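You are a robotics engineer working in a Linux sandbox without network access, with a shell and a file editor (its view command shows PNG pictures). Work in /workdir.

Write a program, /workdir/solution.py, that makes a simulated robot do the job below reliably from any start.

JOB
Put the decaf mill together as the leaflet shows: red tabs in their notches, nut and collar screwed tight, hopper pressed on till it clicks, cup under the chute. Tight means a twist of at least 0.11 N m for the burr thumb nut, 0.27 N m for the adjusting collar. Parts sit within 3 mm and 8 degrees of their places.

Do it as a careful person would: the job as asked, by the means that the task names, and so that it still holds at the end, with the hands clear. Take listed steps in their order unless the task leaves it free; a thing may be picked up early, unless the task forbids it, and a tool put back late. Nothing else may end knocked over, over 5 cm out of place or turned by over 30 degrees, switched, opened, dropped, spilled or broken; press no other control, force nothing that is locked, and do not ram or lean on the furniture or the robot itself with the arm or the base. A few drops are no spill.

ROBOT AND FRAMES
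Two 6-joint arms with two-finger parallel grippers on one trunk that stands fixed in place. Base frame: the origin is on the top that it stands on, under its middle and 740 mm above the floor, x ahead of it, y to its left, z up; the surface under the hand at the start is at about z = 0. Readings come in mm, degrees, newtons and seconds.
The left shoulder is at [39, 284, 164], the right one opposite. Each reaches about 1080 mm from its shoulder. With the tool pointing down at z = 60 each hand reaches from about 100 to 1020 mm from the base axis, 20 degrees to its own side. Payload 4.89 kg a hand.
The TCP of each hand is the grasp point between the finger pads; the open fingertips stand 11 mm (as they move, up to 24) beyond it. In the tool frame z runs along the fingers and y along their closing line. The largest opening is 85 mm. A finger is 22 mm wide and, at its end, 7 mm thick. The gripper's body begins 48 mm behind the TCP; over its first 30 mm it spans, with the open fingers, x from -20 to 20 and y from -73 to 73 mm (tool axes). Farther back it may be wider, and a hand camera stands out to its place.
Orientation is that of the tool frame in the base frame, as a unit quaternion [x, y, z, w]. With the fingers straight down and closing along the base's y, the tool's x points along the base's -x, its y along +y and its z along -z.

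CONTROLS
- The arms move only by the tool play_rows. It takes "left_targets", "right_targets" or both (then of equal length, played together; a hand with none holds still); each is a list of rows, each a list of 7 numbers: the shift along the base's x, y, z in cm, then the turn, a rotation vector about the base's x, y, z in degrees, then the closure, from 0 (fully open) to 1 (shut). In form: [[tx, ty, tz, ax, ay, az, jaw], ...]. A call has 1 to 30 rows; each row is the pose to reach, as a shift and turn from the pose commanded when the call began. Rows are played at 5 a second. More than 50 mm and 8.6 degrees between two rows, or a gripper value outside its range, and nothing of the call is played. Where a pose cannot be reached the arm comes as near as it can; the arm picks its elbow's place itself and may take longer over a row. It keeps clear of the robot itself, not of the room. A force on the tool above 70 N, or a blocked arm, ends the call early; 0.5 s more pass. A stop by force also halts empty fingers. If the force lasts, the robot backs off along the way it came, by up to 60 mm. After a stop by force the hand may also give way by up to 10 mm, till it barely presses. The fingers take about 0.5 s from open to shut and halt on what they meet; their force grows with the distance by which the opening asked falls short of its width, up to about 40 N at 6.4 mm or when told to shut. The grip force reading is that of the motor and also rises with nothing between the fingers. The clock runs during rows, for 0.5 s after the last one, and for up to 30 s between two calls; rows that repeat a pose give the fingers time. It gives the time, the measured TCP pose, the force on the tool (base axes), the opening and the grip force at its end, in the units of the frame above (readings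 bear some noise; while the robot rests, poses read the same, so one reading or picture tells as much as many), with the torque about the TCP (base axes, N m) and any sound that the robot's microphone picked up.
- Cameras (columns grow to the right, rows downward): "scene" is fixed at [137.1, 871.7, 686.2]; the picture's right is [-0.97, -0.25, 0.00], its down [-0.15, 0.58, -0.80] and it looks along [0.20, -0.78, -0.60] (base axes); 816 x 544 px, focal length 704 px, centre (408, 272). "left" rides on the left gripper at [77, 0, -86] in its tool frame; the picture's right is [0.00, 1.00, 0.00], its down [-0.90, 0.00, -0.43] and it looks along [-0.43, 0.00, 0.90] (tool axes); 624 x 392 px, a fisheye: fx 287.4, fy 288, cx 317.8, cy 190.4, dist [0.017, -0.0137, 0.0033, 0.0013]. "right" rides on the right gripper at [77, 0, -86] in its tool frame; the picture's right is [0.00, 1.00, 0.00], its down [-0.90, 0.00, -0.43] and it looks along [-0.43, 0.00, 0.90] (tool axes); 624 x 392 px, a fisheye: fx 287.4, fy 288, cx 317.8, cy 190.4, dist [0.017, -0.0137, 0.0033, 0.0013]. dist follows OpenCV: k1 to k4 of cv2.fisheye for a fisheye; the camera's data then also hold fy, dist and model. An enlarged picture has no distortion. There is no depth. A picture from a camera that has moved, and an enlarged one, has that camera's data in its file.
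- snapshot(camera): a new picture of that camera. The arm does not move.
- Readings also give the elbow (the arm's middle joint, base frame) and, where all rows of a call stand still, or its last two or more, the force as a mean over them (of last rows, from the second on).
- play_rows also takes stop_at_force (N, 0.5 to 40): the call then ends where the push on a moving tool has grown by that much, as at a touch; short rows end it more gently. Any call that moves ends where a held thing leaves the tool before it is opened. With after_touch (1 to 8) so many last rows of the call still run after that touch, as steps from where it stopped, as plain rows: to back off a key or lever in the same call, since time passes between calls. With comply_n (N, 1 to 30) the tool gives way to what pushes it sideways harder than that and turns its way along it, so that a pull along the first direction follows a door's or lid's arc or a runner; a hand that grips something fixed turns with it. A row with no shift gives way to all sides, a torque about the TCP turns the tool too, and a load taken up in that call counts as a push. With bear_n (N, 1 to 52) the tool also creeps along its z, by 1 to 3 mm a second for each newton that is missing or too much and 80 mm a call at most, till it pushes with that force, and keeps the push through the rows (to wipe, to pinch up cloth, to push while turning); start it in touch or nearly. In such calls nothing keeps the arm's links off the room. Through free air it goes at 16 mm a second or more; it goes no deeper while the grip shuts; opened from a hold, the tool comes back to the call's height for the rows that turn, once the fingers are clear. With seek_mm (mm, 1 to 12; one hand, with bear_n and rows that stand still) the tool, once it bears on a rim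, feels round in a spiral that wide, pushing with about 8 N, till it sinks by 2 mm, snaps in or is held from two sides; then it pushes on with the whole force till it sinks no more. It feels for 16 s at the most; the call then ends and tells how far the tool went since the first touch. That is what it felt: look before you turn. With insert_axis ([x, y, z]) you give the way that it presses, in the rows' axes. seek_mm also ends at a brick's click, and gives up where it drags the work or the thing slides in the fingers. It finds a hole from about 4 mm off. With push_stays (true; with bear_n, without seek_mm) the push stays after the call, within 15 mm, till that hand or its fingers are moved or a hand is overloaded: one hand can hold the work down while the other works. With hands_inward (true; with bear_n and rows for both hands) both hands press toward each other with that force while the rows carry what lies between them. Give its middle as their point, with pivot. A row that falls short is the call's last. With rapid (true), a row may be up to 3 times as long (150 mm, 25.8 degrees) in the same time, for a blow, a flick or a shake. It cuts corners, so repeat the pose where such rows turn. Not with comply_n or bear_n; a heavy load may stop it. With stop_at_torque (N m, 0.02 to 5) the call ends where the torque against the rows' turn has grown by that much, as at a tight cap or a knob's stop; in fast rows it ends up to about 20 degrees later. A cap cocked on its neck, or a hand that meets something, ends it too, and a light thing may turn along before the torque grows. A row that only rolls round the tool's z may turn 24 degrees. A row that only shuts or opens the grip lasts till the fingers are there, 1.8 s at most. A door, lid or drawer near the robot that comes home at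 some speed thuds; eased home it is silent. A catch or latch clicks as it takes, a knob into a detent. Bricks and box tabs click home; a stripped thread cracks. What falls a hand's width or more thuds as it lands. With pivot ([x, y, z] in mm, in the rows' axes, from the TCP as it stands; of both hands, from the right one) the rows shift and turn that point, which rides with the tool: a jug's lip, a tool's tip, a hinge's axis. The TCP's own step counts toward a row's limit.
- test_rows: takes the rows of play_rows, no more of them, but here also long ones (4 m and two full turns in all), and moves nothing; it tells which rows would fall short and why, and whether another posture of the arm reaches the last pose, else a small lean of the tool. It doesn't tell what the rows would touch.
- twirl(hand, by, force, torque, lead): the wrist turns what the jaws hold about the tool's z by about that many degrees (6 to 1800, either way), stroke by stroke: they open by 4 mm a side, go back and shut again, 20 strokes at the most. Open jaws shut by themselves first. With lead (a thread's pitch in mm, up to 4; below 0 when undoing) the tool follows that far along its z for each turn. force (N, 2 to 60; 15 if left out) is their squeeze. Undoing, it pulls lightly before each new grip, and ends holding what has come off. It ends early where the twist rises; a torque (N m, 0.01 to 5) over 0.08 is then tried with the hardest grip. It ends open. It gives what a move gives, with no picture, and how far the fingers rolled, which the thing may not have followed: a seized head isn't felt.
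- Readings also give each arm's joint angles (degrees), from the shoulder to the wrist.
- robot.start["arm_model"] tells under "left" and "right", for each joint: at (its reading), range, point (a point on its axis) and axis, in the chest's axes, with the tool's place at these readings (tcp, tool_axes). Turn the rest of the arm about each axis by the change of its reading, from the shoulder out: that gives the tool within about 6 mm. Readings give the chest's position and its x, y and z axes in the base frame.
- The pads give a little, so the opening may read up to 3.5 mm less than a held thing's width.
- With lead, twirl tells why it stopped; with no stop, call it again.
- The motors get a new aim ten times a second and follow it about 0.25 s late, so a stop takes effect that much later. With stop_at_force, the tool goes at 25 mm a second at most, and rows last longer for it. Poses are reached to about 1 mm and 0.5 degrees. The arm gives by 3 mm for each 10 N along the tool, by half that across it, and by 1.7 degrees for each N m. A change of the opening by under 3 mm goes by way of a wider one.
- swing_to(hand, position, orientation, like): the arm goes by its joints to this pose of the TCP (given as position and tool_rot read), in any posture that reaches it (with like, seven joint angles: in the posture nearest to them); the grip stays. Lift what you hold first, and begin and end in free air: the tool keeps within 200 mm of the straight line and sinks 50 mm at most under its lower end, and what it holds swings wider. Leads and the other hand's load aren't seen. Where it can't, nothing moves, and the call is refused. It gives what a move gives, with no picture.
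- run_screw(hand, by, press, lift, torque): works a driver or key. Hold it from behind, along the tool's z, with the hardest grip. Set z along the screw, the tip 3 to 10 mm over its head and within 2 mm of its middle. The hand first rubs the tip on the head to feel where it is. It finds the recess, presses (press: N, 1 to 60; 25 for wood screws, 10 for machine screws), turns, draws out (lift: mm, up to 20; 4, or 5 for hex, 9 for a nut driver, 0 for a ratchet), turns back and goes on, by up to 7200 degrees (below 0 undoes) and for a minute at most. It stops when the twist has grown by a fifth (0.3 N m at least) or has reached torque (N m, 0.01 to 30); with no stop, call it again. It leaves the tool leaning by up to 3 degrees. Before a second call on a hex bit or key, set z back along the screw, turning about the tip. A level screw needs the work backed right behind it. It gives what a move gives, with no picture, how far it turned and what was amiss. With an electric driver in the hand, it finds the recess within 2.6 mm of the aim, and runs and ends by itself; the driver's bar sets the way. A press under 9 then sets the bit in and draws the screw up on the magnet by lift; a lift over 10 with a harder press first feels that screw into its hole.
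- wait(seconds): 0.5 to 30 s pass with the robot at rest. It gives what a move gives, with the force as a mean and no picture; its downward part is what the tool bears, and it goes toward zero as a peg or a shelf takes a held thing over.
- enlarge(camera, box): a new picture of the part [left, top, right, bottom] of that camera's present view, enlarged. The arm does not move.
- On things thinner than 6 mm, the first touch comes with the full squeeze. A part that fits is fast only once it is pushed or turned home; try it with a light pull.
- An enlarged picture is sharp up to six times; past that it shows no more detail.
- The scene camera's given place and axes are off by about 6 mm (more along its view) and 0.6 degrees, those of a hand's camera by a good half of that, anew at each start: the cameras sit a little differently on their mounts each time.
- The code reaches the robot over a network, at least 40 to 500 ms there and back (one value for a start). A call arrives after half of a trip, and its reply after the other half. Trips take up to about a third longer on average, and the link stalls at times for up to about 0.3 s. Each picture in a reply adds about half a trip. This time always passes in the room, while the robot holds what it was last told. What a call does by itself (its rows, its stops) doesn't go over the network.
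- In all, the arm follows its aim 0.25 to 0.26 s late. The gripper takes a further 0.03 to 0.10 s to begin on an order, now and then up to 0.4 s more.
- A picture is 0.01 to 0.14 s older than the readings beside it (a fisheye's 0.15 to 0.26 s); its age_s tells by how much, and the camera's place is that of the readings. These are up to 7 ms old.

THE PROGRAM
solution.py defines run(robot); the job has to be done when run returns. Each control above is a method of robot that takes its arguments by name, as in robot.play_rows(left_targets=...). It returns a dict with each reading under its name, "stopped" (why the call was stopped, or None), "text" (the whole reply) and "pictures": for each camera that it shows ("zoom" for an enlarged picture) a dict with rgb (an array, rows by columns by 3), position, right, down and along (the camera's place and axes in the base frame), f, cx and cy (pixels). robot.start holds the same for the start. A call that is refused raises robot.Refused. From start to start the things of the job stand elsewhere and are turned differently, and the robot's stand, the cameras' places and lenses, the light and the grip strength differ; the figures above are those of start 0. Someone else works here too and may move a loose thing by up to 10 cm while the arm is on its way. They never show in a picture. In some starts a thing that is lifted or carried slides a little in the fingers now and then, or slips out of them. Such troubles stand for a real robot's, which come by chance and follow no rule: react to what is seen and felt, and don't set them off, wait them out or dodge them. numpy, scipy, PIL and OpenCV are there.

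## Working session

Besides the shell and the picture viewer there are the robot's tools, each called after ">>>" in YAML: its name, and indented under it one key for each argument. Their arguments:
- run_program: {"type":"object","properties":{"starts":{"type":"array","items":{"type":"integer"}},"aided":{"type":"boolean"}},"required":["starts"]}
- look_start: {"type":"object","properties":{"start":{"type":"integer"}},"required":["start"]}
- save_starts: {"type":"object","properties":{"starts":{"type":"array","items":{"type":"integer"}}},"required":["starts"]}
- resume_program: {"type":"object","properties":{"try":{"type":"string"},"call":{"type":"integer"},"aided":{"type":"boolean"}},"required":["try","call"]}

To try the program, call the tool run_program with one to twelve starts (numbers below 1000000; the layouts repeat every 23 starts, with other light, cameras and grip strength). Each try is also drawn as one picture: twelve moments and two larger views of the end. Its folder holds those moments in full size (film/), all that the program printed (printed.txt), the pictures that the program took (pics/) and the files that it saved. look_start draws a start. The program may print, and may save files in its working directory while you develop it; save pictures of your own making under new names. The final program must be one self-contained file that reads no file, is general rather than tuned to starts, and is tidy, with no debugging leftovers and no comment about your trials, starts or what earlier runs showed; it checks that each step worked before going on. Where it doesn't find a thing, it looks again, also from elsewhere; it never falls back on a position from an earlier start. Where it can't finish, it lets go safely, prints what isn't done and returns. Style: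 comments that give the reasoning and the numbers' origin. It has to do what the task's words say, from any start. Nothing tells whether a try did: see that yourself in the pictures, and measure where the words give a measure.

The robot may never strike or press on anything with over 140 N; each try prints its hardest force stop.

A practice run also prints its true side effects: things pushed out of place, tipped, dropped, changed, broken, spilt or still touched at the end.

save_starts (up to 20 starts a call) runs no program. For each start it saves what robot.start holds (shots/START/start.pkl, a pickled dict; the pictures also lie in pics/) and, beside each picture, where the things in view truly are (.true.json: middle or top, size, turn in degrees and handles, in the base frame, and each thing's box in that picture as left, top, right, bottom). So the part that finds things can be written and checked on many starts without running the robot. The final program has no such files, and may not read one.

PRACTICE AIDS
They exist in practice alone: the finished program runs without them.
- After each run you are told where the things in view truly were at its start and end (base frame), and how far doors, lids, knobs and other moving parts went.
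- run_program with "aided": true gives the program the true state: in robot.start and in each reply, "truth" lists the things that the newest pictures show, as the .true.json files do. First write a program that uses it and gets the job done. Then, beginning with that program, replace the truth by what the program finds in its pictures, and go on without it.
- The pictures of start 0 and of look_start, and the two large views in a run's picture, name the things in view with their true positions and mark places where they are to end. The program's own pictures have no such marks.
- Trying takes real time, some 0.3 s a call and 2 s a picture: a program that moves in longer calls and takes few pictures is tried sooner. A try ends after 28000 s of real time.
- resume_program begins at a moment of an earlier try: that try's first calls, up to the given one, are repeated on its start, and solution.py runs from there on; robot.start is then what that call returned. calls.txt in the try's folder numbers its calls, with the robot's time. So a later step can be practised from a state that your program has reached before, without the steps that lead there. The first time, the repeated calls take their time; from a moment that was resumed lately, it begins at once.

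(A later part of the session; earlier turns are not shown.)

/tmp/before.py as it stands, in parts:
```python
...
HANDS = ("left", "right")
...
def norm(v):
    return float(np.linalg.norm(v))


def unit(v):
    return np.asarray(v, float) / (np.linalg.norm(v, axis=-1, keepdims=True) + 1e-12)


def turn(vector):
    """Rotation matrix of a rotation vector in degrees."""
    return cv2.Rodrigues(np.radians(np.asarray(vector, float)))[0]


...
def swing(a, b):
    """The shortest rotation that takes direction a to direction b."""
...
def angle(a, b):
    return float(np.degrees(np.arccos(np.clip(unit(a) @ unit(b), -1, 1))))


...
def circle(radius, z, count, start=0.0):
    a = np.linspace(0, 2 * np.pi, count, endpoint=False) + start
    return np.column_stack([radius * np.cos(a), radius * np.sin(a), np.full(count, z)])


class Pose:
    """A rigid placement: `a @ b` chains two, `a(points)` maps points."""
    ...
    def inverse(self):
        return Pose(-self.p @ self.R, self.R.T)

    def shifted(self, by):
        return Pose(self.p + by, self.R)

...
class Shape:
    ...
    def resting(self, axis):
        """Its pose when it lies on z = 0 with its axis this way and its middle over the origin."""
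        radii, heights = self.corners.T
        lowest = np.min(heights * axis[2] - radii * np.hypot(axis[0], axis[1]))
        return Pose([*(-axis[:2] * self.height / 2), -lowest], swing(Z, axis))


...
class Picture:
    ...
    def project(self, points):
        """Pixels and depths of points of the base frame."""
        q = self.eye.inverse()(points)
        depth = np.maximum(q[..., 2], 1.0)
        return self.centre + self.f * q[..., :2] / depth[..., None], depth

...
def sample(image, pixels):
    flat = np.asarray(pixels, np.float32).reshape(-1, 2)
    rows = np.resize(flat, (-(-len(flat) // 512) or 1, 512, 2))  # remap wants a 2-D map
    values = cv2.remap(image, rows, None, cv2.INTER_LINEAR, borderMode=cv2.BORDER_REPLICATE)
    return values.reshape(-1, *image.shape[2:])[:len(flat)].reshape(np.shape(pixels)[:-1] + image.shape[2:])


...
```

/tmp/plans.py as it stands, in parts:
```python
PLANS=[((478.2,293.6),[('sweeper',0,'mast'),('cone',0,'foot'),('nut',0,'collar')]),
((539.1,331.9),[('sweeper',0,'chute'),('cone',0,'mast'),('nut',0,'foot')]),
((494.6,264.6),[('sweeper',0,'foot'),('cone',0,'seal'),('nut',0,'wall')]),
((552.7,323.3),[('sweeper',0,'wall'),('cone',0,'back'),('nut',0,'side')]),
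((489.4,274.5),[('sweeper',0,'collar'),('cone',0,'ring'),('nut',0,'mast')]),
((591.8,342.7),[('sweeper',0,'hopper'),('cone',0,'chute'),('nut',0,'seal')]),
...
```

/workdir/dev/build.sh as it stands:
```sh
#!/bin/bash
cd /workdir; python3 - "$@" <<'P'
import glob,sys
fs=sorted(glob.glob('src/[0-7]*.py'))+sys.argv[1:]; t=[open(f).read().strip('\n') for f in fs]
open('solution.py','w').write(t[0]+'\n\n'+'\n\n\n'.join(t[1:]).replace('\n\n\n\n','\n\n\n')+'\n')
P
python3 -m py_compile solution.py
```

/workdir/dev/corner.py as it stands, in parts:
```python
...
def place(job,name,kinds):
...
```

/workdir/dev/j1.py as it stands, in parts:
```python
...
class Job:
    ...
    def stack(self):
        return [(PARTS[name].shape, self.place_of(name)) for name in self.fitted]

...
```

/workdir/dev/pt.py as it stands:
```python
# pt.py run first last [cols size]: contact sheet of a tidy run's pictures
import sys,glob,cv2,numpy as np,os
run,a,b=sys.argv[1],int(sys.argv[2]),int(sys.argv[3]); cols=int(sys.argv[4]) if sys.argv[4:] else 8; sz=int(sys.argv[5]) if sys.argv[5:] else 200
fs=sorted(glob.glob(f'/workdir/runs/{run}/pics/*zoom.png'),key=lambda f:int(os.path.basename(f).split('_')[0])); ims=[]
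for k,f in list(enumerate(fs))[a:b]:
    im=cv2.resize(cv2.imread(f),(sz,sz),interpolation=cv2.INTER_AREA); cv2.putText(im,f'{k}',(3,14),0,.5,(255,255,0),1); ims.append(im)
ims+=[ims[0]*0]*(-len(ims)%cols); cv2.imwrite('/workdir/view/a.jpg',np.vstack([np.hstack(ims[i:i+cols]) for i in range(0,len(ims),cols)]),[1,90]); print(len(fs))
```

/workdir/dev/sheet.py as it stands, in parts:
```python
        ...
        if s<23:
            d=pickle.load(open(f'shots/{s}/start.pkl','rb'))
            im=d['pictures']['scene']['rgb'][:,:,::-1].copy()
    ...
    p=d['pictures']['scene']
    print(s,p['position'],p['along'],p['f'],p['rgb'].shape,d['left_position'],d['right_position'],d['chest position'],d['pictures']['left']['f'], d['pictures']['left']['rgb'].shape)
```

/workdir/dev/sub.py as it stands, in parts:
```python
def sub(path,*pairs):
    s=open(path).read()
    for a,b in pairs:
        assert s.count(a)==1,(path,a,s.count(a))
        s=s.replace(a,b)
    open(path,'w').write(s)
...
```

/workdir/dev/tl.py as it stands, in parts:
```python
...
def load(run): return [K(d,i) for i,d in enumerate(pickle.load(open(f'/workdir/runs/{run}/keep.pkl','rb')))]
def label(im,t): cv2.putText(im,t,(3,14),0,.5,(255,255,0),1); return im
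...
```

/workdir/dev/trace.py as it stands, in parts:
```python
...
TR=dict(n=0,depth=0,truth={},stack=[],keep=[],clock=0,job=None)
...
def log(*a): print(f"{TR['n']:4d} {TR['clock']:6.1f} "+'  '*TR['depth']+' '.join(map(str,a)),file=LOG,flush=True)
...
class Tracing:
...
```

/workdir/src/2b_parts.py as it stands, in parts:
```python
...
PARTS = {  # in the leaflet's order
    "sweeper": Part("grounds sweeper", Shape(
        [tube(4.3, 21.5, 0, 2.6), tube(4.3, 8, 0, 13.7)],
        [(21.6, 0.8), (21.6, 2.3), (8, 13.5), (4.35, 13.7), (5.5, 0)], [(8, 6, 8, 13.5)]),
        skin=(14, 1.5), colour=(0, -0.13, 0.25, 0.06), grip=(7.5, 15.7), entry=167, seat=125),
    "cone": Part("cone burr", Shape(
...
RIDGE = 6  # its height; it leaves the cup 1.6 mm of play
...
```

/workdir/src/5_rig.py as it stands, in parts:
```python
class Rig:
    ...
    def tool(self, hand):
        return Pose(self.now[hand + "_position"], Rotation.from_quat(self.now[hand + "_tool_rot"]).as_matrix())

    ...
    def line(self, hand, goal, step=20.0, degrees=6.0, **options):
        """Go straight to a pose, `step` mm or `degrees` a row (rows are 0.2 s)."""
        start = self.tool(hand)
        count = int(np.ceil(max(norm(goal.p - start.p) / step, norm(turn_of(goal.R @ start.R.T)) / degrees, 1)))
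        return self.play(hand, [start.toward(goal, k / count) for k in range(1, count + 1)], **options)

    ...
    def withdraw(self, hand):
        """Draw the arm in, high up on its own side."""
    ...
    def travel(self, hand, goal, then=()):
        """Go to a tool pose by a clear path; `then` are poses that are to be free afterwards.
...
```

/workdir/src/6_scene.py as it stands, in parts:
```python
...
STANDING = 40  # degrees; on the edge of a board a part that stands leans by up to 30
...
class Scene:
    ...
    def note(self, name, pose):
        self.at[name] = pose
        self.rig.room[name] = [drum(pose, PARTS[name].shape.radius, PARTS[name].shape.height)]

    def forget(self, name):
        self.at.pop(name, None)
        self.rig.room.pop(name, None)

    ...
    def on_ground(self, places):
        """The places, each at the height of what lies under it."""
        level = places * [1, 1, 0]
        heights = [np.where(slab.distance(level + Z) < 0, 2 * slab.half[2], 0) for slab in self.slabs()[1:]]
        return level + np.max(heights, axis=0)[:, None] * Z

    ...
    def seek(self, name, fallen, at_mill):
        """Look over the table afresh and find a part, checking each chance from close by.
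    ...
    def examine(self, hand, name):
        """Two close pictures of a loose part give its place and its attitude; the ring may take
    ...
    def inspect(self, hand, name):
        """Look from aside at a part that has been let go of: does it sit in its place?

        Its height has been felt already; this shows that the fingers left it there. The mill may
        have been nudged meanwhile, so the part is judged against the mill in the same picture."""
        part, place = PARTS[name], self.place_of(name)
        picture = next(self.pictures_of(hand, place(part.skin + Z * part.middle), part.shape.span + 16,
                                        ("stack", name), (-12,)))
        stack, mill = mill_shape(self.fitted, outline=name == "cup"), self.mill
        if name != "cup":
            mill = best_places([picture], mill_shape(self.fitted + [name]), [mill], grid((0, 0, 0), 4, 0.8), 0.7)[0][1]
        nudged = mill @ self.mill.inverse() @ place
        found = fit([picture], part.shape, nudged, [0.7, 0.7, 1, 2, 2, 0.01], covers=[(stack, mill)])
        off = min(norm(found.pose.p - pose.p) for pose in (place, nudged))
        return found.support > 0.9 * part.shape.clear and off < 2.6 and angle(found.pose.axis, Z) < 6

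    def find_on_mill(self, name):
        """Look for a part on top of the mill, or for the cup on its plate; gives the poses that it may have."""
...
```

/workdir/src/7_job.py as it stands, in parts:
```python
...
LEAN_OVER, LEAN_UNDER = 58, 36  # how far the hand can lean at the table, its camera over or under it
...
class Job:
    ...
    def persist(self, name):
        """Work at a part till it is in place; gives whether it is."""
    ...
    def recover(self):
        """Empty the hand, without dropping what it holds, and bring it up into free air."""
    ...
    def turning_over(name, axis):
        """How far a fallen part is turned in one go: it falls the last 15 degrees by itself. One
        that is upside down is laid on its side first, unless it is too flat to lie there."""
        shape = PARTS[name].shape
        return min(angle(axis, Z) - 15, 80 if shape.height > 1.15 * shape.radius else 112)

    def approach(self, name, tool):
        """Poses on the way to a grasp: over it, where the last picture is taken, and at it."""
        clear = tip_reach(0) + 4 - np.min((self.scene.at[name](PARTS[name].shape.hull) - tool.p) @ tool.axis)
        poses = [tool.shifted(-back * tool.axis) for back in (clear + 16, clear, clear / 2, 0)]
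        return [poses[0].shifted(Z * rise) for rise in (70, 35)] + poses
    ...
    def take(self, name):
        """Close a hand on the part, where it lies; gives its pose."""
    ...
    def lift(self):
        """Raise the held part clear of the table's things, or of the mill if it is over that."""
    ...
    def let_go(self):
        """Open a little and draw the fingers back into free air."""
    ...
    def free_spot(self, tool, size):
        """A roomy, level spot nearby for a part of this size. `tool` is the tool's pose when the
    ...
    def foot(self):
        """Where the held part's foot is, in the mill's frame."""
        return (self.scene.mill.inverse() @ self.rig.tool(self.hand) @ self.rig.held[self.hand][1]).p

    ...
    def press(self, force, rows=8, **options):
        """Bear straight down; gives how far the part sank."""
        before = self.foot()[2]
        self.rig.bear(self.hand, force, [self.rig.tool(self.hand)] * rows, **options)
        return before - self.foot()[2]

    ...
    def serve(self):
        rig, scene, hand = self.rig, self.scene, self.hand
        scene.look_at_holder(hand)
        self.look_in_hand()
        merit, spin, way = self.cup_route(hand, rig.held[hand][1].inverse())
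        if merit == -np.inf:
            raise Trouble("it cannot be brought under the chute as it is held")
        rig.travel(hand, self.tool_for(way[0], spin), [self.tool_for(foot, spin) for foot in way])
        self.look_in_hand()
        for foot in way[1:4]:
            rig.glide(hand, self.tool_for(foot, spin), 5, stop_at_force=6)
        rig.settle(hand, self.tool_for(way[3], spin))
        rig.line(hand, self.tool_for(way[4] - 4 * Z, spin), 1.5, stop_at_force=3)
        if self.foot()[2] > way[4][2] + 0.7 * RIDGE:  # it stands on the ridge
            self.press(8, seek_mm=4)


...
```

```bash
cd /workdir && cp dev/solution_036.py solution.py; for f in runs/0{26,27,28,29,30,31,33}*/log.txt; do awk '/> serve/{on=1; print "--",FILENAME} on && /= (mill|held|foot|True|False)/ {print}' $f | sed -E 's/^ +[0-9]+ +[0-9.]+ +//; s/sup .*//; s/held \[[^|]*\|//' | cut -c1-150; done 2>/dev/null | tail -130; python3 dev/pt.py 037_start2323 78 102 8 200
```

```text
=  cup foot [214.9  40.7 182.1] tilt 2.6 err [ 0.6 -0.2 -0.4] truetilt 3 age 0 
=  cup foot [210.2  48.5 120.8] tilt 0.4 err [0.  0.4 0.3] truetilt 0 age 0 
= foot [81.5  0.6 15.5] [5.2s]
= True 0.71:[-1.2  0.1 -0.6]/0.5 true cup foot [240.8  45.8  14. ] tilt 0.0 err [-1.2  0.8 -0.5] truetilt 0 age 0 [0.3s]
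-- runs/029_start62/log.txt
= mill [369.5 -40.    0. ] head -174.3 err [-0.3  0.7] dyaw -0.3 
=  cup foot [253.1 -24.6 133.9] tilt 12.7 err [ 0.1  0.6 -0.2] truetilt 12 age 0 
=  cup foot [258.9 -51.7 122.4] tilt 0.3 err [-1.1 -0.6 -0.1] truetilt 1 age 0 
= foot [81.9  0.1 14.5] [4.4s]
= True 0.73:[-1.1  0.6 -0.7]/0.7 true cup foot [287.9 -48.1  14. ] tilt 0.0 err [-1.1 -0.1 -0.5] truetilt 0 age 0 [0.2s]
-- runs/029_start63/log.txt
= mill [319.5  -5.8   0. ] head 169.3 err [ 0.1 -0.5] dyaw 0.3 
=  cup foot [213.   20.1 179.3] tilt 1.7 err [ 0.3 -0.7 -0.2] truetilt 2 age 0 
=  cup foot [209.8  13.7 121.2] tilt 0.1 err [-0.2 -0.3  0.7] truetilt 0 age 0 
= foot [82.8 -0.3 14.2] [3.8s]
= True 0.76:[ 0.3 -0.2 -0.5]/0.5 true cup foot [238.9   9.5  14. ] tilt 0.0 err [ 0.9 -0.5 -0.5] truetilt 0 age 0 [0.5s]
-- runs/029_start64/log.txt
= mill [365.2  34.6   0. ] head -171.0 err [0.6 0.3] dyaw -0.0 
=  cup foot [240.2  16.1 135.1] tilt 12.3 err [-0.6 -0.7  0. ] truetilt 12 age 0 
=  cup foot [254.2  16.9 119.2] tilt 0.4 err [-0.9  0.   0.7] truetilt 0 age 0 
= foot [82.6 -0.  15.2] [3.0s]
= True 0.71:[-0.8 -0.1 -0.8]/0.8 true cup foot [284.2  21.8  14. ] tilt 0.0 err [ 0.2 -0.2 -0.5] truetilt 0 age 0 [0.8s]
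-- runs/029_start65/log.txt
= mill [267.1  46.8   0. ] head 3.8 err [1. 0.] dyaw -0.2 
=  cup foot [371.4  61.  183.2] tilt 3.5 err [-0.  -0.6 -0.3] truetilt 3 age 0 
=  cup foot [377.6  53.4 119.5] tilt 0.3 err [-0.6 -0.6  0. ] truetilt 0 age 0 
= foot [81.6  0.5 13.6] [3.5s]
= True 0.68:[-0.6  0.9 -0.2]/0.6 true cup foot [348.9  52.2  14. ] tilt 0.0 err [-0.1 -0.8 -0.5] truetilt 0 age 0 [0.4s]
-- runs/029_start67/log.txt
= mill [373.2  10.1   0. ] head -179.9 err [-0.8  0. ] dyaw 0.1 
=  cup foot [257.4  -4.6 136.5] tilt 11.7 err [0.6 0.5 0.4] truetilt 12 age 0 
=  cup foot [261.5   8.8 120.7] tilt 0.2 err [ 0.4 -0.2  0.2] truetilt 0 age 0 
= foot [81.9 -0.6 14.8] [3.5s]
= True 0.71:[-0.2 -0.9  0.8]/0.6 true cup foot [291.2   9.9  14. ] tilt 0.0 err [ 0.2 -0.1 -0.5] truetilt 0 age 0 [0.5s]
-- runs/031_start100/log.txt
= mill [273.8   8.8   0. ] head -180.0 err [-0.2 -1.2] dyaw 0.0 
=  cup foot [163.5 -13.7 132.9] tilt 12.2 err [ 0.4  0.6 -0.2] truetilt 12 age 0 
=  cup foot [162.    8.6 119.3] tilt 0.1 err [-0.  -0.4 -0.2] truetilt 0 age 0 
= foot [82.2  0.6 13.6] [3.4s]
= True 0.75:[-0.4  0.2 -0.6]/0.8 true cup foot [191.8   8.8  14. ] tilt 0.0 err [ 0.8 -0.2 -0.5] truetilt 0 age 0 [0.4s]
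-- runs/031_start102/log.txt
= mill [373.7 -20.6  -0. ] head -176.5 err [-0.3 -0.6] dyaw 0.5 boards 2 chances [array([ 143. , -275.6,   20.7]), array([519.2,  86. ,   4.7]), array
= False [0.0s]
= False [0.0s]
= False [0.0s]
= False [0.0s]
= False [0.0s]
= False [0.0s]
= False [0.0s]
= mill [373.7 -20.6  -0. ] head -176.5 err [-0.3 -0.6] dyaw 0.5 boards 2 chances [array([ 143. , -275.6,   20.7]), array([526.,  88.,   0.]), array([ 
1003 2355.3     = False [0.0s]
1006 2363.0     = False [0.0s]
1009 2371.3     = False [0.0s]
1019 2397.1     = False [0.0s]
1022 2405.1     = False [0.0s]
1025 2413.2     = False [0.0s]
1028 2421.4     = False [0.0s]
1049 2451.3     = mill [373.7 -20.6  -0. ] head -176.5 err [-0.3 -0.6] dyaw 0.5 boards 2 chances [array([ 143. , -277.6,   20.7]), array([519.2,  86. 
1103 2594.1     = mill [373.7 -20.6  -0. ] head -176.5 err [-0.3 -0.6] dyaw 0.5 boards 2 chances [array([ 102.8, -309.2,   44.1]), array([ 76.1, 292.9
1139 2695.7     = mill [373.7 -20.6  -0. ] head -176.5 err [-0.3 -0.6] dyaw 0.5 boards 2 chances [array([ 143. , -275.6,   20.7]), array([527.6,  83.9
1188 2819.9     = mill [373.7 -20.6  -0. ] head -176.5 err [-0.3 -0.6] dyaw 0.5 boards 2 chances [array([ 143. , -275.6,   20.7]), array([521.2,  86. 
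1203 2884.6     = False [0.0s]
1206 2893.0     = False [0.0s]
1209 2901.4     = False [0.0s]
1212 2910.2     = False [0.0s]
1222 2938.9     = False [0.0s]
1225 2947.0     = False [0.0s]
1228 2954.8     = False [0.0s]
1248 2979.8     = mill [373.7 -20.6  -0. ] head -176.5 err [-0.3 -0.6] dyaw 0.5 boards 2 chances [array([ 143. , -275.6,   20.7]), array([521.2,  86. 
1264 3052.5     = False [0.0s]
1267 3062.0     = False [0.0s]
1277 3095.7     = False [0.0s]
1280 3104.8     = False [0.0s]
1283 3112.4     = True [0.0s]
1292 3125.5   =  cup foot [ 134.3 -317.    26.1] tilt 89.5 err [ 0.4 -0.2 -0.7] truetilt 89 age 0 [34.0s]
1314 3156.2     = mill [373.7 -20.6  -0. ] head -176.5 err [-0.3 -0.6] dyaw 0.5 boards 2 chances [array([ 133. , -257.6,   20.7]), array([521.2,  86. 
1330 3238.8     = False [0.0s]
1333 3247.6     = True [0.0s]
1341 3260.3   =  cup foot [ 120.9 -300.    26.2] tilt 90.1 err [-0.3  0.4 -0.8] truetilt 91 age 0 [18.5s]
1376 3328.3     = mill [373.7 -20.6  -0. ] head -176.5 err [-0.3 -0.6] dyaw 0.5 boards 2 chances [array([ 164.4, -219.9,   58.9]), array([521.2,  86. 
1391 3398.8     = True [0.0s]
1398 3410.5   =  cup foot [ 162.3 -223.3    0. ] tilt 0.2 err [ 0.3 -0.3 -0.5] truetilt 0 age 0 [14.4s]
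-- runs/031_start102/log.txt
1403 3417.2     = mill [374.5 -20.    0. ] head -176.6 err [ 0.5 -0. ] dyaw 0.4 
1404 3417.2     =  cup foot [248.3 -59.3 129.9] tilt 18.1 err [0.  0.3 0.1] truetilt 18 age 0 
1407 3423.9     =  cup foot [261.  -27.9 119.9] tilt 0.1 err [ 0.   0.1 -0.6] truetilt 0 age 0 
1413 3435.7   = foot [82. -0. 14.] [2.3s]
1420 3443.1   = True 0.72:[-0.2 -0.   0. ]/0.6 true cup foot [292.6 -24.9  14. ] tilt 0.0 err [ 0.6  0.1 -0.5] truetilt 0 age 0 [0.2s]
-- runs/031_start104/log.txt
1018 2364.0     = mill [242.   -8.1   0. ] head 8.4 err [ 1.6 -1.1] dyaw 1.4 
1019 2364.0     =  cup foot [342.5  16.2 183.5] tilt 3.0 err [ 0.3 -0.2 -0. ] truetilt 3 age 0 
1023 2375.7     =  cup foot [355.2   7.4 119.8] tilt 0.0 err [ 0.2  0.4 -0.7] truetilt 0 age 0 
1029 2387.1   = foot [82.7  0.3 13.5] [2.3s]
1036 2394.2   = True 0.77:[ 0.2  0.9 -0.8]/0.8 true cup foot [323.1   3.9  14. ] tilt 0.0 err [-0.9 -1.1 -0.5] truetilt 0 age 0 [0.3s]
-- runs/031_start107/log.txt
= mill [323.3  45.3   0. ] head 178.2 err [ 0.3 -0.6] dyaw 0.2 
=  cup foot [176.5  51.9 128.1] tilt 17.5 err [ 0.3  0.  -0.7] truetilt 18 age 0 
=  cup foot [211.4  47.5 121. ] tilt 0.3 err [ 0.4  0.6 -0.5] truetilt 0 age 0 
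= foot [82.  -1.2 13.4] [2.8s]
= True 0.73:[-1.  -1.2 -1.4]/0.7 true cup foot [241.3  47.9  14. ] tilt 0.0 err [ 0.3 -1.1 -0.5] truetilt 0 age 0 [0.3s]
-- runs/031_start109/log.txt
= mill [319.7  -4.7   0. ] head 170.0 err [ 0.2 -0.8] dyaw -0.0 
=  cup foot [208.2  -5.6 134.8] tilt 11.2 err [ 0.4  0.8 -0.2] truetilt 11 age 0 
=  cup foot [208.5  16.6 120.8] tilt 0.3 err [ 0.4 -0.4  0.3] truetilt 0 age 0 
= foot [81.6 -0.5 14.2] [2.3s]
= True 0.65:[-0.  -0.7  0.1]/0.1 true cup foot [239.    9.6  14. ] tilt 0.0 err [-0.  -0.4 -0.5] truetilt 0 age 0 [0.2s]
-- runs/031_start111/log.txt
= mill [265.9  46.7   0. ] head 3.6 err [-0.2  0.8] dyaw -0.4 
=  cup foot [376.1  74.2 134.7] tilt 12.0 err [-0.  -0.1 -0.4] truetilt 12 age 0 
=  cup foot [377.2  52.9 120.4] tilt 0.1 err [ 0.2 -0.1 -0.1] truetilt 0 age 0 
= foot [81.8  0.1 14.3] [2.1s]
= True 0.73:[-0.4  0.3  0.1]/0.5 true cup foot [347.7  51.8  14. ] tilt 0.0 err [-0.3 -0.2 -0.5] truetilt 0 age 0 [0.2s]
-- runs/031_start114/log.txt
= mill [379.2  46.7   0. ] head -179.2 err [ 0.2 -0.8] dyaw -0.2 
=  cup foot [273.6  38.4 183.7] tilt 2.4 err [-0.1  0.6 -0.8] truetilt 3 age 0 
=  cup foot [266.9  44.8 118.7] tilt 0.1 err [ 1.  -0.2 -0.8] truetilt 0 age 0 
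= foot [81.3 -0.8 13.4] [2.2s]
= True 0.70:[-1.  -1.1 -1.1]/0.6 true cup foot [297.2  45.5  14. ] tilt 0.0 err [ 0.2 -0.5 -0.5] truetilt 0 age 0 [0.2s]
-- runs/031_start93/log.txt
= mill [303.1 -52.5   0. ] head 177.0 err [ 0.2 -0.7] dyaw -0.0 
=  cup foot [177.6 -54.4 133. ] tilt 12.2 err [ 0.1 -0.3 -0.1] truetilt 12 age 0 
=  cup foot [191.2 -47.  121.8] tilt 0.3 err [ 0.1 -0.1  0.3] truetilt 0 age 0 
= True [0.0s]
=  cup foot [190.3 -47.2  14. ] tilt 0.0 err [ 0.3 -0.1 -0.5] truetilt 0 age 0 [15.9s]
-- runs/031_start93/log.txt
= mill [303.2 -52.8   0. ] head 177.0 err [ 0.3 -1.1] dyaw 0.0 
=  cup foot [181.6 -61.5 134.2] tilt 12.2 err [ 0.2 -0.2  0.1] truetilt 12 age 0 
=  cup foot [191.  -46.7 120.2] tilt 0.2 err [-0.1  0.3 -0.3] truetilt 0 age 0 
= foot [81.6  0.1 14.3] [2.2s]
= True 0.69:[-0.5 -0.1  0.4]/0.4 true cup foot [221.3 -48.6  14. ] tilt 0.0 err [-0.7  0.4 -0.5] truetilt 0 age 0 [0.3s]
98
```

View /workdir/view/a.jpg

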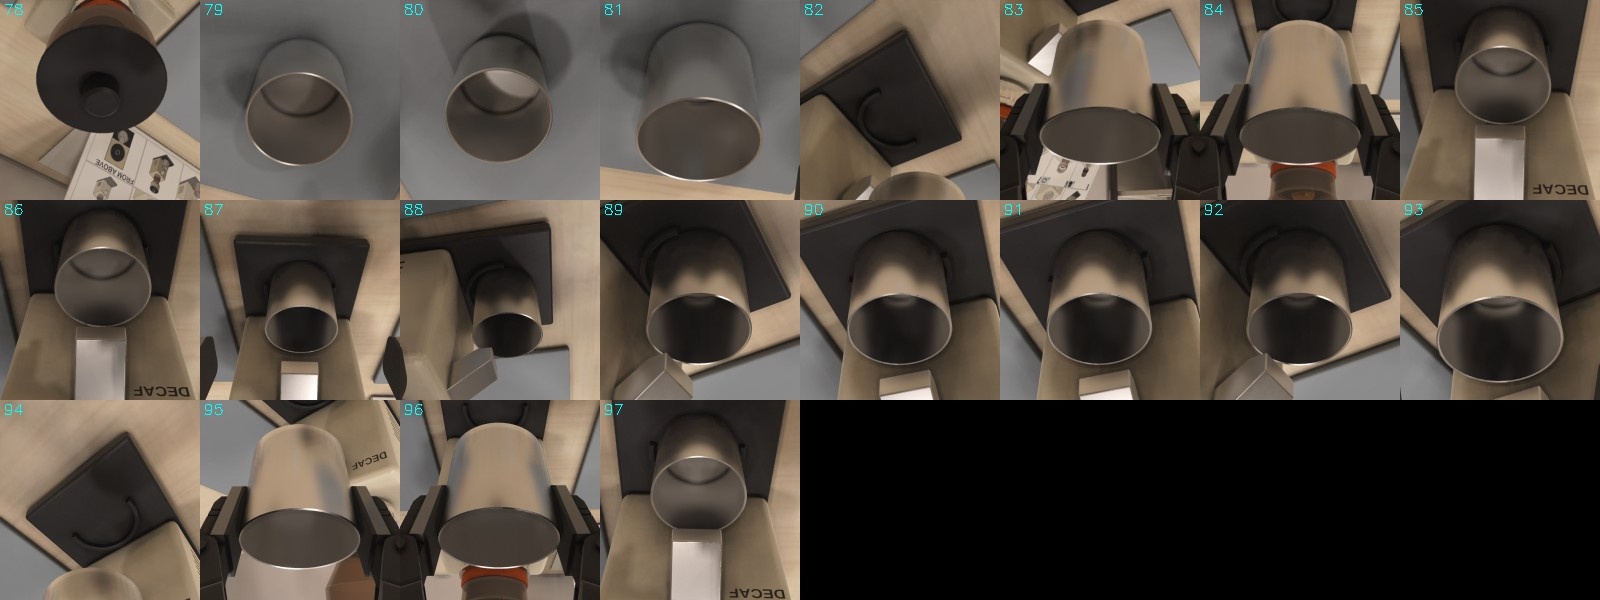

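```bash
cd /workdir && ls runs/037_start2323/pics | tail -4; cat runs/037_start2323/pics/$(ls runs/037_start2323/pics | grep zoom.json | sort -n | tail -1); echo; for r in 037_start2323 036_start2305 037_start2325 036_start2319 037_start2333; do echo $r; python3 - $r <<'P'
import sys
L=[l.split() for l in open(f'runs/{sys.argv[1]}/calls.txt')]
k=-1;out=[];t0=0
for n,t,_,c in L:
    t=float(t)
    if c=='enlarge': k+=1; out.append(f'[{k}]')
    elif c!='wait': out.append(f'{n}:{t-t0:.1f}')
    t0=t
print(' '.join(out[-(85 if '2323' in sys.argv[1] or '2305' in sys.argv[1] else 24):]))
P
done; cat dev/tl.py
```

```text
489_zoom.json
489_zoom.png
500_zoom.json
500_zoom.png
{"position": [146.3, 5.4, 242.7], "right": [-0.0018, 1.0, -0.0017], "down": [0.7955, 0.0025, 0.6061], "along": [0.6061, -0.0002, -0.7955], "f": 1183.7, "cx": 299.7, "cy": 333.8, "age_s": 0.242}
037_start2323
354:2.1 355:0.8 356:1.0 357:1.5 358:1.2 359:1.2 [78] 362:4.4 [79] 365:4.6 [80] 368:8.0 369:0.9 370:0.1 371:3.3 [81] 374:1.3 375:2.8 376:1.5 377:1.0 378:1.6 379:2.9 [82] [83] 383:2.0 384:3.5 [84] 387:3.0 388:2.5 389:1.8 390:0.8 391:1.3 392:17.0 393:0.8 394:0.9 395:1.4 396:1.0 397:0.9 398:1.3 [85] 401:3.0 402:2.8 [86] 406:0.7 407:1.3 [87] 410:2.5 411:3.0 [88] 414:3.3 [89] 417:3.0 [90] 420:4.2 [91] 423:3.1 [92] 426:6.6 427:1.2 428:0.1 429:3.3 [93] 432:1.2 433:2.8 434:1.5 435:1.2 436:1.3 437:1.6 438:1.5 [94] [95] 442:3.2 [96] 445:2.7 446:2.6 447:1.7 448:2.4 449:0.9 450:1.4 451:1.3 452:1.0 453:1.4 [97] 456:4.4 457:3.2
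036_start2305
708:9.6 709:0.9 710:0.1 711:3.4 [168] 714:1.3 715:0.7 716:2.8 717:0.8 718:1.5 719:0.9 720:1.8 721:5.1 [169] [170] 725:3.3 [171] 728:3.0 729:2.5 730:1.8 731:0.8 732:1.3 733:17.2 734:0.7 735:1.4 736:1.4 737:1.0 738:0.9 739:1.1 [172] 742:3.0 743:2.6 [173] 747:0.8 748:3.1 [174] [175] 752:1.7 [176] [177] 756:1.8 [178] [179] 760:1.8 [180] [181] 764:26.7 [182] 767:3.1 [183] 770:4.4 [184] 773:3.1 [185] 776:5.1 777:0.9 778:0.1 779:3.4 [186] 782:1.3 783:0.8 784:2.8 785:1.4 786:1.2 787:1.2 788:1.6 789:1.5 [187] [188] 793:3.1 [189] 796:2.8 797:2.6 798:1.7 799:0.8 800:0.8 801:2.3 802:1.0 803:1.3 804:1.2 805:1.0 806:1.2 [190] 809:4.5 810:1.8
037_start2325
393:3.0 394:1.0 395:1.6 396:1.2 397:1.8 398:2.1 [82] [83] 402:3.5 [84] 405:3.2 406:2.8 407:1.9 408:1.0 409:1.0 410:2.5 411:1.1 412:1.6 413:1.3 414:1.2 415:1.4 [85] 418:3.2 419:4.3
036_start2319
411:0.9 412:1.7 413:1.1 414:1.8 415:6.0 [84] [85] 419:7.2 420:2.7 [86] 423:3.0 424:2.8 425:2.1 426:1.0 427:0.9 428:2.3 429:1.2 430:1.5 431:1.3 432:1.2 433:1.2 [87] 436:3.1 437:5.8
037_start2333
450:1.0 451:1.7 452:1.2 453:2.0 454:2.1 455:5.4 [88] [89] 459:2.4 [90] 462:3.1 463:2.7 464:2.0 465:1.0 466:2.5 467:1.2 468:1.6 469:1.4 470:1.2 471:1.6 472:1.4 [91] 475:2.0 476:4.6
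import sys,glob,json,pickle,time,os,gc
for f in sorted(glob.glob('/workdir/src/[1-7]*.py')): exec(compile(open(f).read(),f,'exec'))
np.set_printoptions(precision=2,suppress=True,linewidth=190)
_t=open('/workdir/dev/trace.py').read(); exec(_t[_t.index('def flat'):_t.index('class Tracing')])
_l=open('/workdir/dev/lib.py').read(); exec(_l[_l.index('def draw'):_l.index('def solve_dims')])
class K:
    def __init__(s,d,i): vars(s).update(d); s.i=i; s.mill=unflat(s.mill); s.at=unflat(s.at); s.held=unflat(s.held); s._p=None
    @property
    def pic(s):
        if s._p is None:
            st=unflat(s.stated); s._p=Picture(dict(rgb=cv2.imdecode(s.jpg,1)[:,:,::-1].copy(),position=st.p,right=st.R[:,0],down=st.R[:,1],along=st.R[:,2],f=s.f,cx=s.centre[0]+.5,cy=s.centre[1]+.5),s.hand,unflat(s.mounts),unflat(s.tool),s.gap)
        return s._p
def load(run): return [K(d,i) for i,d in enumerate(pickle.load(open(f'/workdir/runs/{run}/keep.pkl','rb')))]
def label(im,t): cv2.putText(im,t,(3,14),0,.5,(255,255,0),1); return im
class FakeRobot:
    start=pickle.load(open('/workdir/shots/14/start.pkl','rb'))
```

```bash
cd /workdir && cat > dev/ridge.py <<'P'
exec(open('/workdir/dev/tl.py').read())
ims=[]
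for run in ['031_start100','031_start107','031_start109','031_start111','031_start114','029_start63']:
    ks=load(run); i=next(k.i for k in ks if 'look_at_holder' in k.why); k=ks[i]; mill=ks[i+1].mill; p=k.pic
    # orthophoto at the ridge's top
    S=5; xs=np.arange(40,135,1/S); ys=np.arange(-45,45,1/S)
    for z in (20,):
        P=mill(np.stack([*np.meshgrid(xs,ys),np.full((len(ys),len(xs)),z)],-1))
        im=np.clip(sample(p.rgb,p.project(P)[0]).astype(float)*2.8,0,255).astype(np.uint8)[:,:,::-1].copy()
        for r,c in((26.9,(0,255,0)),):
            for a in range(0,360,6): cv2.circle(im,(int((82+r*np.cos(np.radians(a))-40)*S),int((45+r*np.sin(np.radians(a)))*S)),1,c,-1)
        cv2.line(im,(42*S,0),(42*S,450),(0,0,255),1); ims.append(label(im,run))
cv2.imwrite('/workdir/view/a.jpg',np.vstack([np.hstack(ims[:3]),np.hstack(ims[3:])]))
P
python3 dev/ridge.py
```

```text
(no output)
```

View /workdir/view/a.jpg

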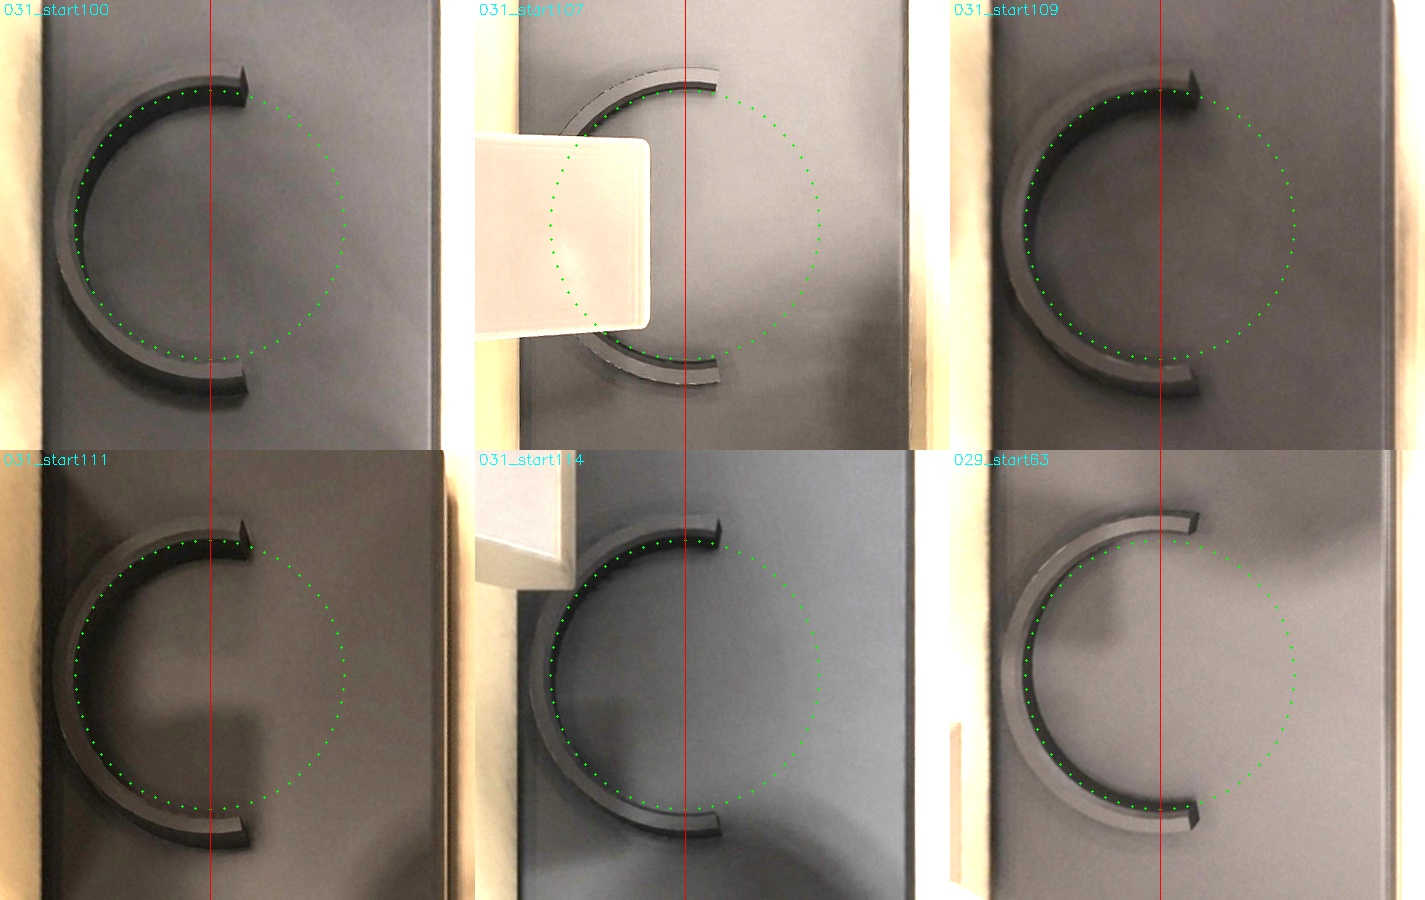

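```bash
cd /workdir && python3 - <<'P'
import sys; sys.path.insert(0,'dev')
from sub import sub
sub('src/7_job.py',
('''        that is upside down is laid on its side first, unless it is too flat to lie there."""
        shape = PARTS[name].shape
        return min(angle(axis, Z) - 15, 80 if shape.height > 1.15 * shape.radius else 112)
''','''        that is upside down is laid on its side first, unless it is too flat to lie there."""
        shape, tilt = PARTS[name].shape, angle(axis, Z)
        # The collar's weight is 13 of its 18 mm up. Let go of between 65 and 89 degrees, it rocks back
        # with enough swing to land on its head, so it is stood on its edge, just past the square.
        if name == "collar" and tilt > 145:
            return tilt - 93
        return min(tilt - 15, 80 if shape.height > 1.15 * shape.radius else 112)
'''),
('''        if self.foot()[2] > way[4][2] + 0.7 * RIDGE:  # it stands on the ridge
            self.press(8, seek_mm=4)
''','''        # Caught on the ridge's edge, it slides down with a push; from its top the way is felt for.
        for feeling in ({}, {"seek_mm": 4}):
            if self.foot()[2] > way[4][2] + RIDGE / 2:
                self.press(8, **feeling)
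'''))
sub('src/6_scene.py',
('''        off = min(norm(found.pose.p - pose.p) for pose in (place, nudged))
''','''        off = min(norm(found.pose.p - pose.p) for pose in (place, nudged))
        if name == "cup" and place.inverse()(found.pose.p)[0] > 1.6:  # out of the ridge's open side
            return False
'''))
P
cat > dev/flip.py <<'P'
# practice: parts are first put on their heads, then the job has to right them
_seen=Tracing.seen
def seen(s,r):
    _seen(s,r); t=TR['truth'].get(TR.get('part'))
    if t and abs(t['tilt']-TR.get('last',-9))>1: TR['last']=t['tilt']; log('   ~ true',TR['part'],t['centre'],'tilt',t['tilt'])
Tracing.seen=seen
def turns(R0,axis,name):
    level=swing(R0[:,1],R0[:,1]*[1,1,0])@R0
    ways=[turn(s*level[:,1])@level for s in range(-110,111,3)]
    ways=[R for R in ways if angle(R[:,2],-Z)<1+(LEAN_OVER if R[2,0]>0 else LEAN_UNDER+8)]
    want=80 if name=='collar' else 180
    R=min(ways,key=lambda R:abs(angle(R@axis,Z)-want)); return R,-abs(angle(R@axis,Z)-want)
def flip(job,name):
    rig,sc=job.rig,job.scene; part=PARTS[name]; TR['part']=name
    def ways(nm,hand):
        pose=sc.at[nm]; gs=(Job.ways_to_pick_up if angle(pose.axis,Z)>STANDING else Job.ways_to_grip)(job,nm,hand)
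        gs=[g for g in gs if abs(g.local.R[2,1])<.1 and abs((pose.R@g.local.R)[2,1])<.2]
        for g in gs: g.merit=turns(pose.R@g.local.R,g.local.R[2],nm)[1]
        return gs
    for k in range(4):
        try:
            if name not in sc.at: sc.seek(name,k>0,False)
            sc.examine(job.hand or 'left',name)
            if angle(sc.at[name].axis,Z)>135: return
            job.ways_to_grip=job.ways_to_pick_up=ways
            try: job.take(name)
            finally: del job.ways_to_grip,job.ways_to_pick_up
            job.lift(); hand=job.hand; held=rig.held[hand][1]; R=turns(rig.tool(hand).R,held.axis,name)[0]
            goal=job.free_spot(Pose(part.shape.resting(R@held.axis).p-R@held.p,R),part.shape.span)
            rig.travel(hand,goal.shifted(16*Z),[goal]); rig.line(hand,goal.shifted(-8*Z),2,stop_at_force=3); pose=rig.tool(hand)@held; job.let_go()
            t=TR['truth'][name]
            if t['tilt']>135: return
            ax=unit(pose.axis*[1,1,0])*np.sin(np.radians(t['tilt']))+Z*np.cos(np.radians(t['tilt']))
            sc.note(name,part.shape.resting(ax).shifted(sc.on_ground(np.array([t['centre']]))[0]))
        except Trouble as e: log('##### flipping failed',e); job.recover()
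def run_flip(self):
    rig,sc=self.rig,self.scene
    plan=min(PLANS,key=lambda pl:norm(rig.tool('left').p[:2]-pl[0]))[1]; log('##### plan',plan)
    for name in plan:
        self.failed=[]; flip(self,name); log('##### FLIPPED',name,TR['truth'][name]['tilt']); t0=TR['truth'][name]['tilt']; TR['tries']=0
        sc.forget(name); self.unsure=True; ok=self.persist(name); log('##### RESULT',name,ok); print(name,t0,'->',TR['truth'][name]['tilt'],ok,TR['tries'])
    for h in HANDS: rig.withdraw(h)
Job.run=run_flip
_mount2=Job.mount
def mount2(self,name):
    self.handled=True
    if TR['truth'][name]['tilt']<30 and name!='cup' or TR['tries']>7: return True
    TR['tries']+=1; return _mount2(self,name)
Job.mount=mount2
P
cat /tmp/plans.py | head -5; ls shots
```

```text
PLANS=[((478.2,293.6),[('sweeper',0,'mast'),('cone',0,'foot'),('nut',0,'collar')]),
((539.1,331.9),[('sweeper',0,'chute'),('cone',0,'mast'),('nut',0,'foot')]),
((494.6,264.6),[('sweeper',0,'foot'),('cone',0,'seal'),('nut',0,'wall')]),
((552.7,323.3),[('sweeper',0,'wall'),('cone',0,'back'),('nut',0,'side')]),
0
1
10
11
12
13
14
15
16
17
18
19
2
20
21
22
3
4
5
6
7
8
9
```

```bash
cd /workdir && python3 - <<'P'
import pickle
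pl={0:'collar sweeper',2:'collar lid',4:'cone collar',9:'hopper cup',11:'ring collar',14:'lid cup',20:'sweeper hopper',21:'collar cone'}
out=[(tuple(pickle.load(open(f'shots/{s}/start.pkl','rb'))['left_position'][:2]),p.split()) for s,p in pl.items()]
open('/tmp/plans.py','w').write('PLANS='+repr(out)+'\n'); print(out)
P
dev/build.sh dev/trace.py /tmp/plans.py dev/flip.py
```

```text
[((601.3, 199.0), ['collar', 'sweeper']), ((471.8, 54.5), ['collar', 'lid']), ((478.2, 293.6), ['cone', 'collar']), ((650.3, 341.1), ['hopper', 'cup']), ((552.7, 323.3), ['ring', 'collar']), ((519.2, 212.1), ['lid', 'cup']), ((578.2, 452.9), ['sweeper', 'hopper']), ((527.4, 191.2), ['collar', 'cone'])]
```

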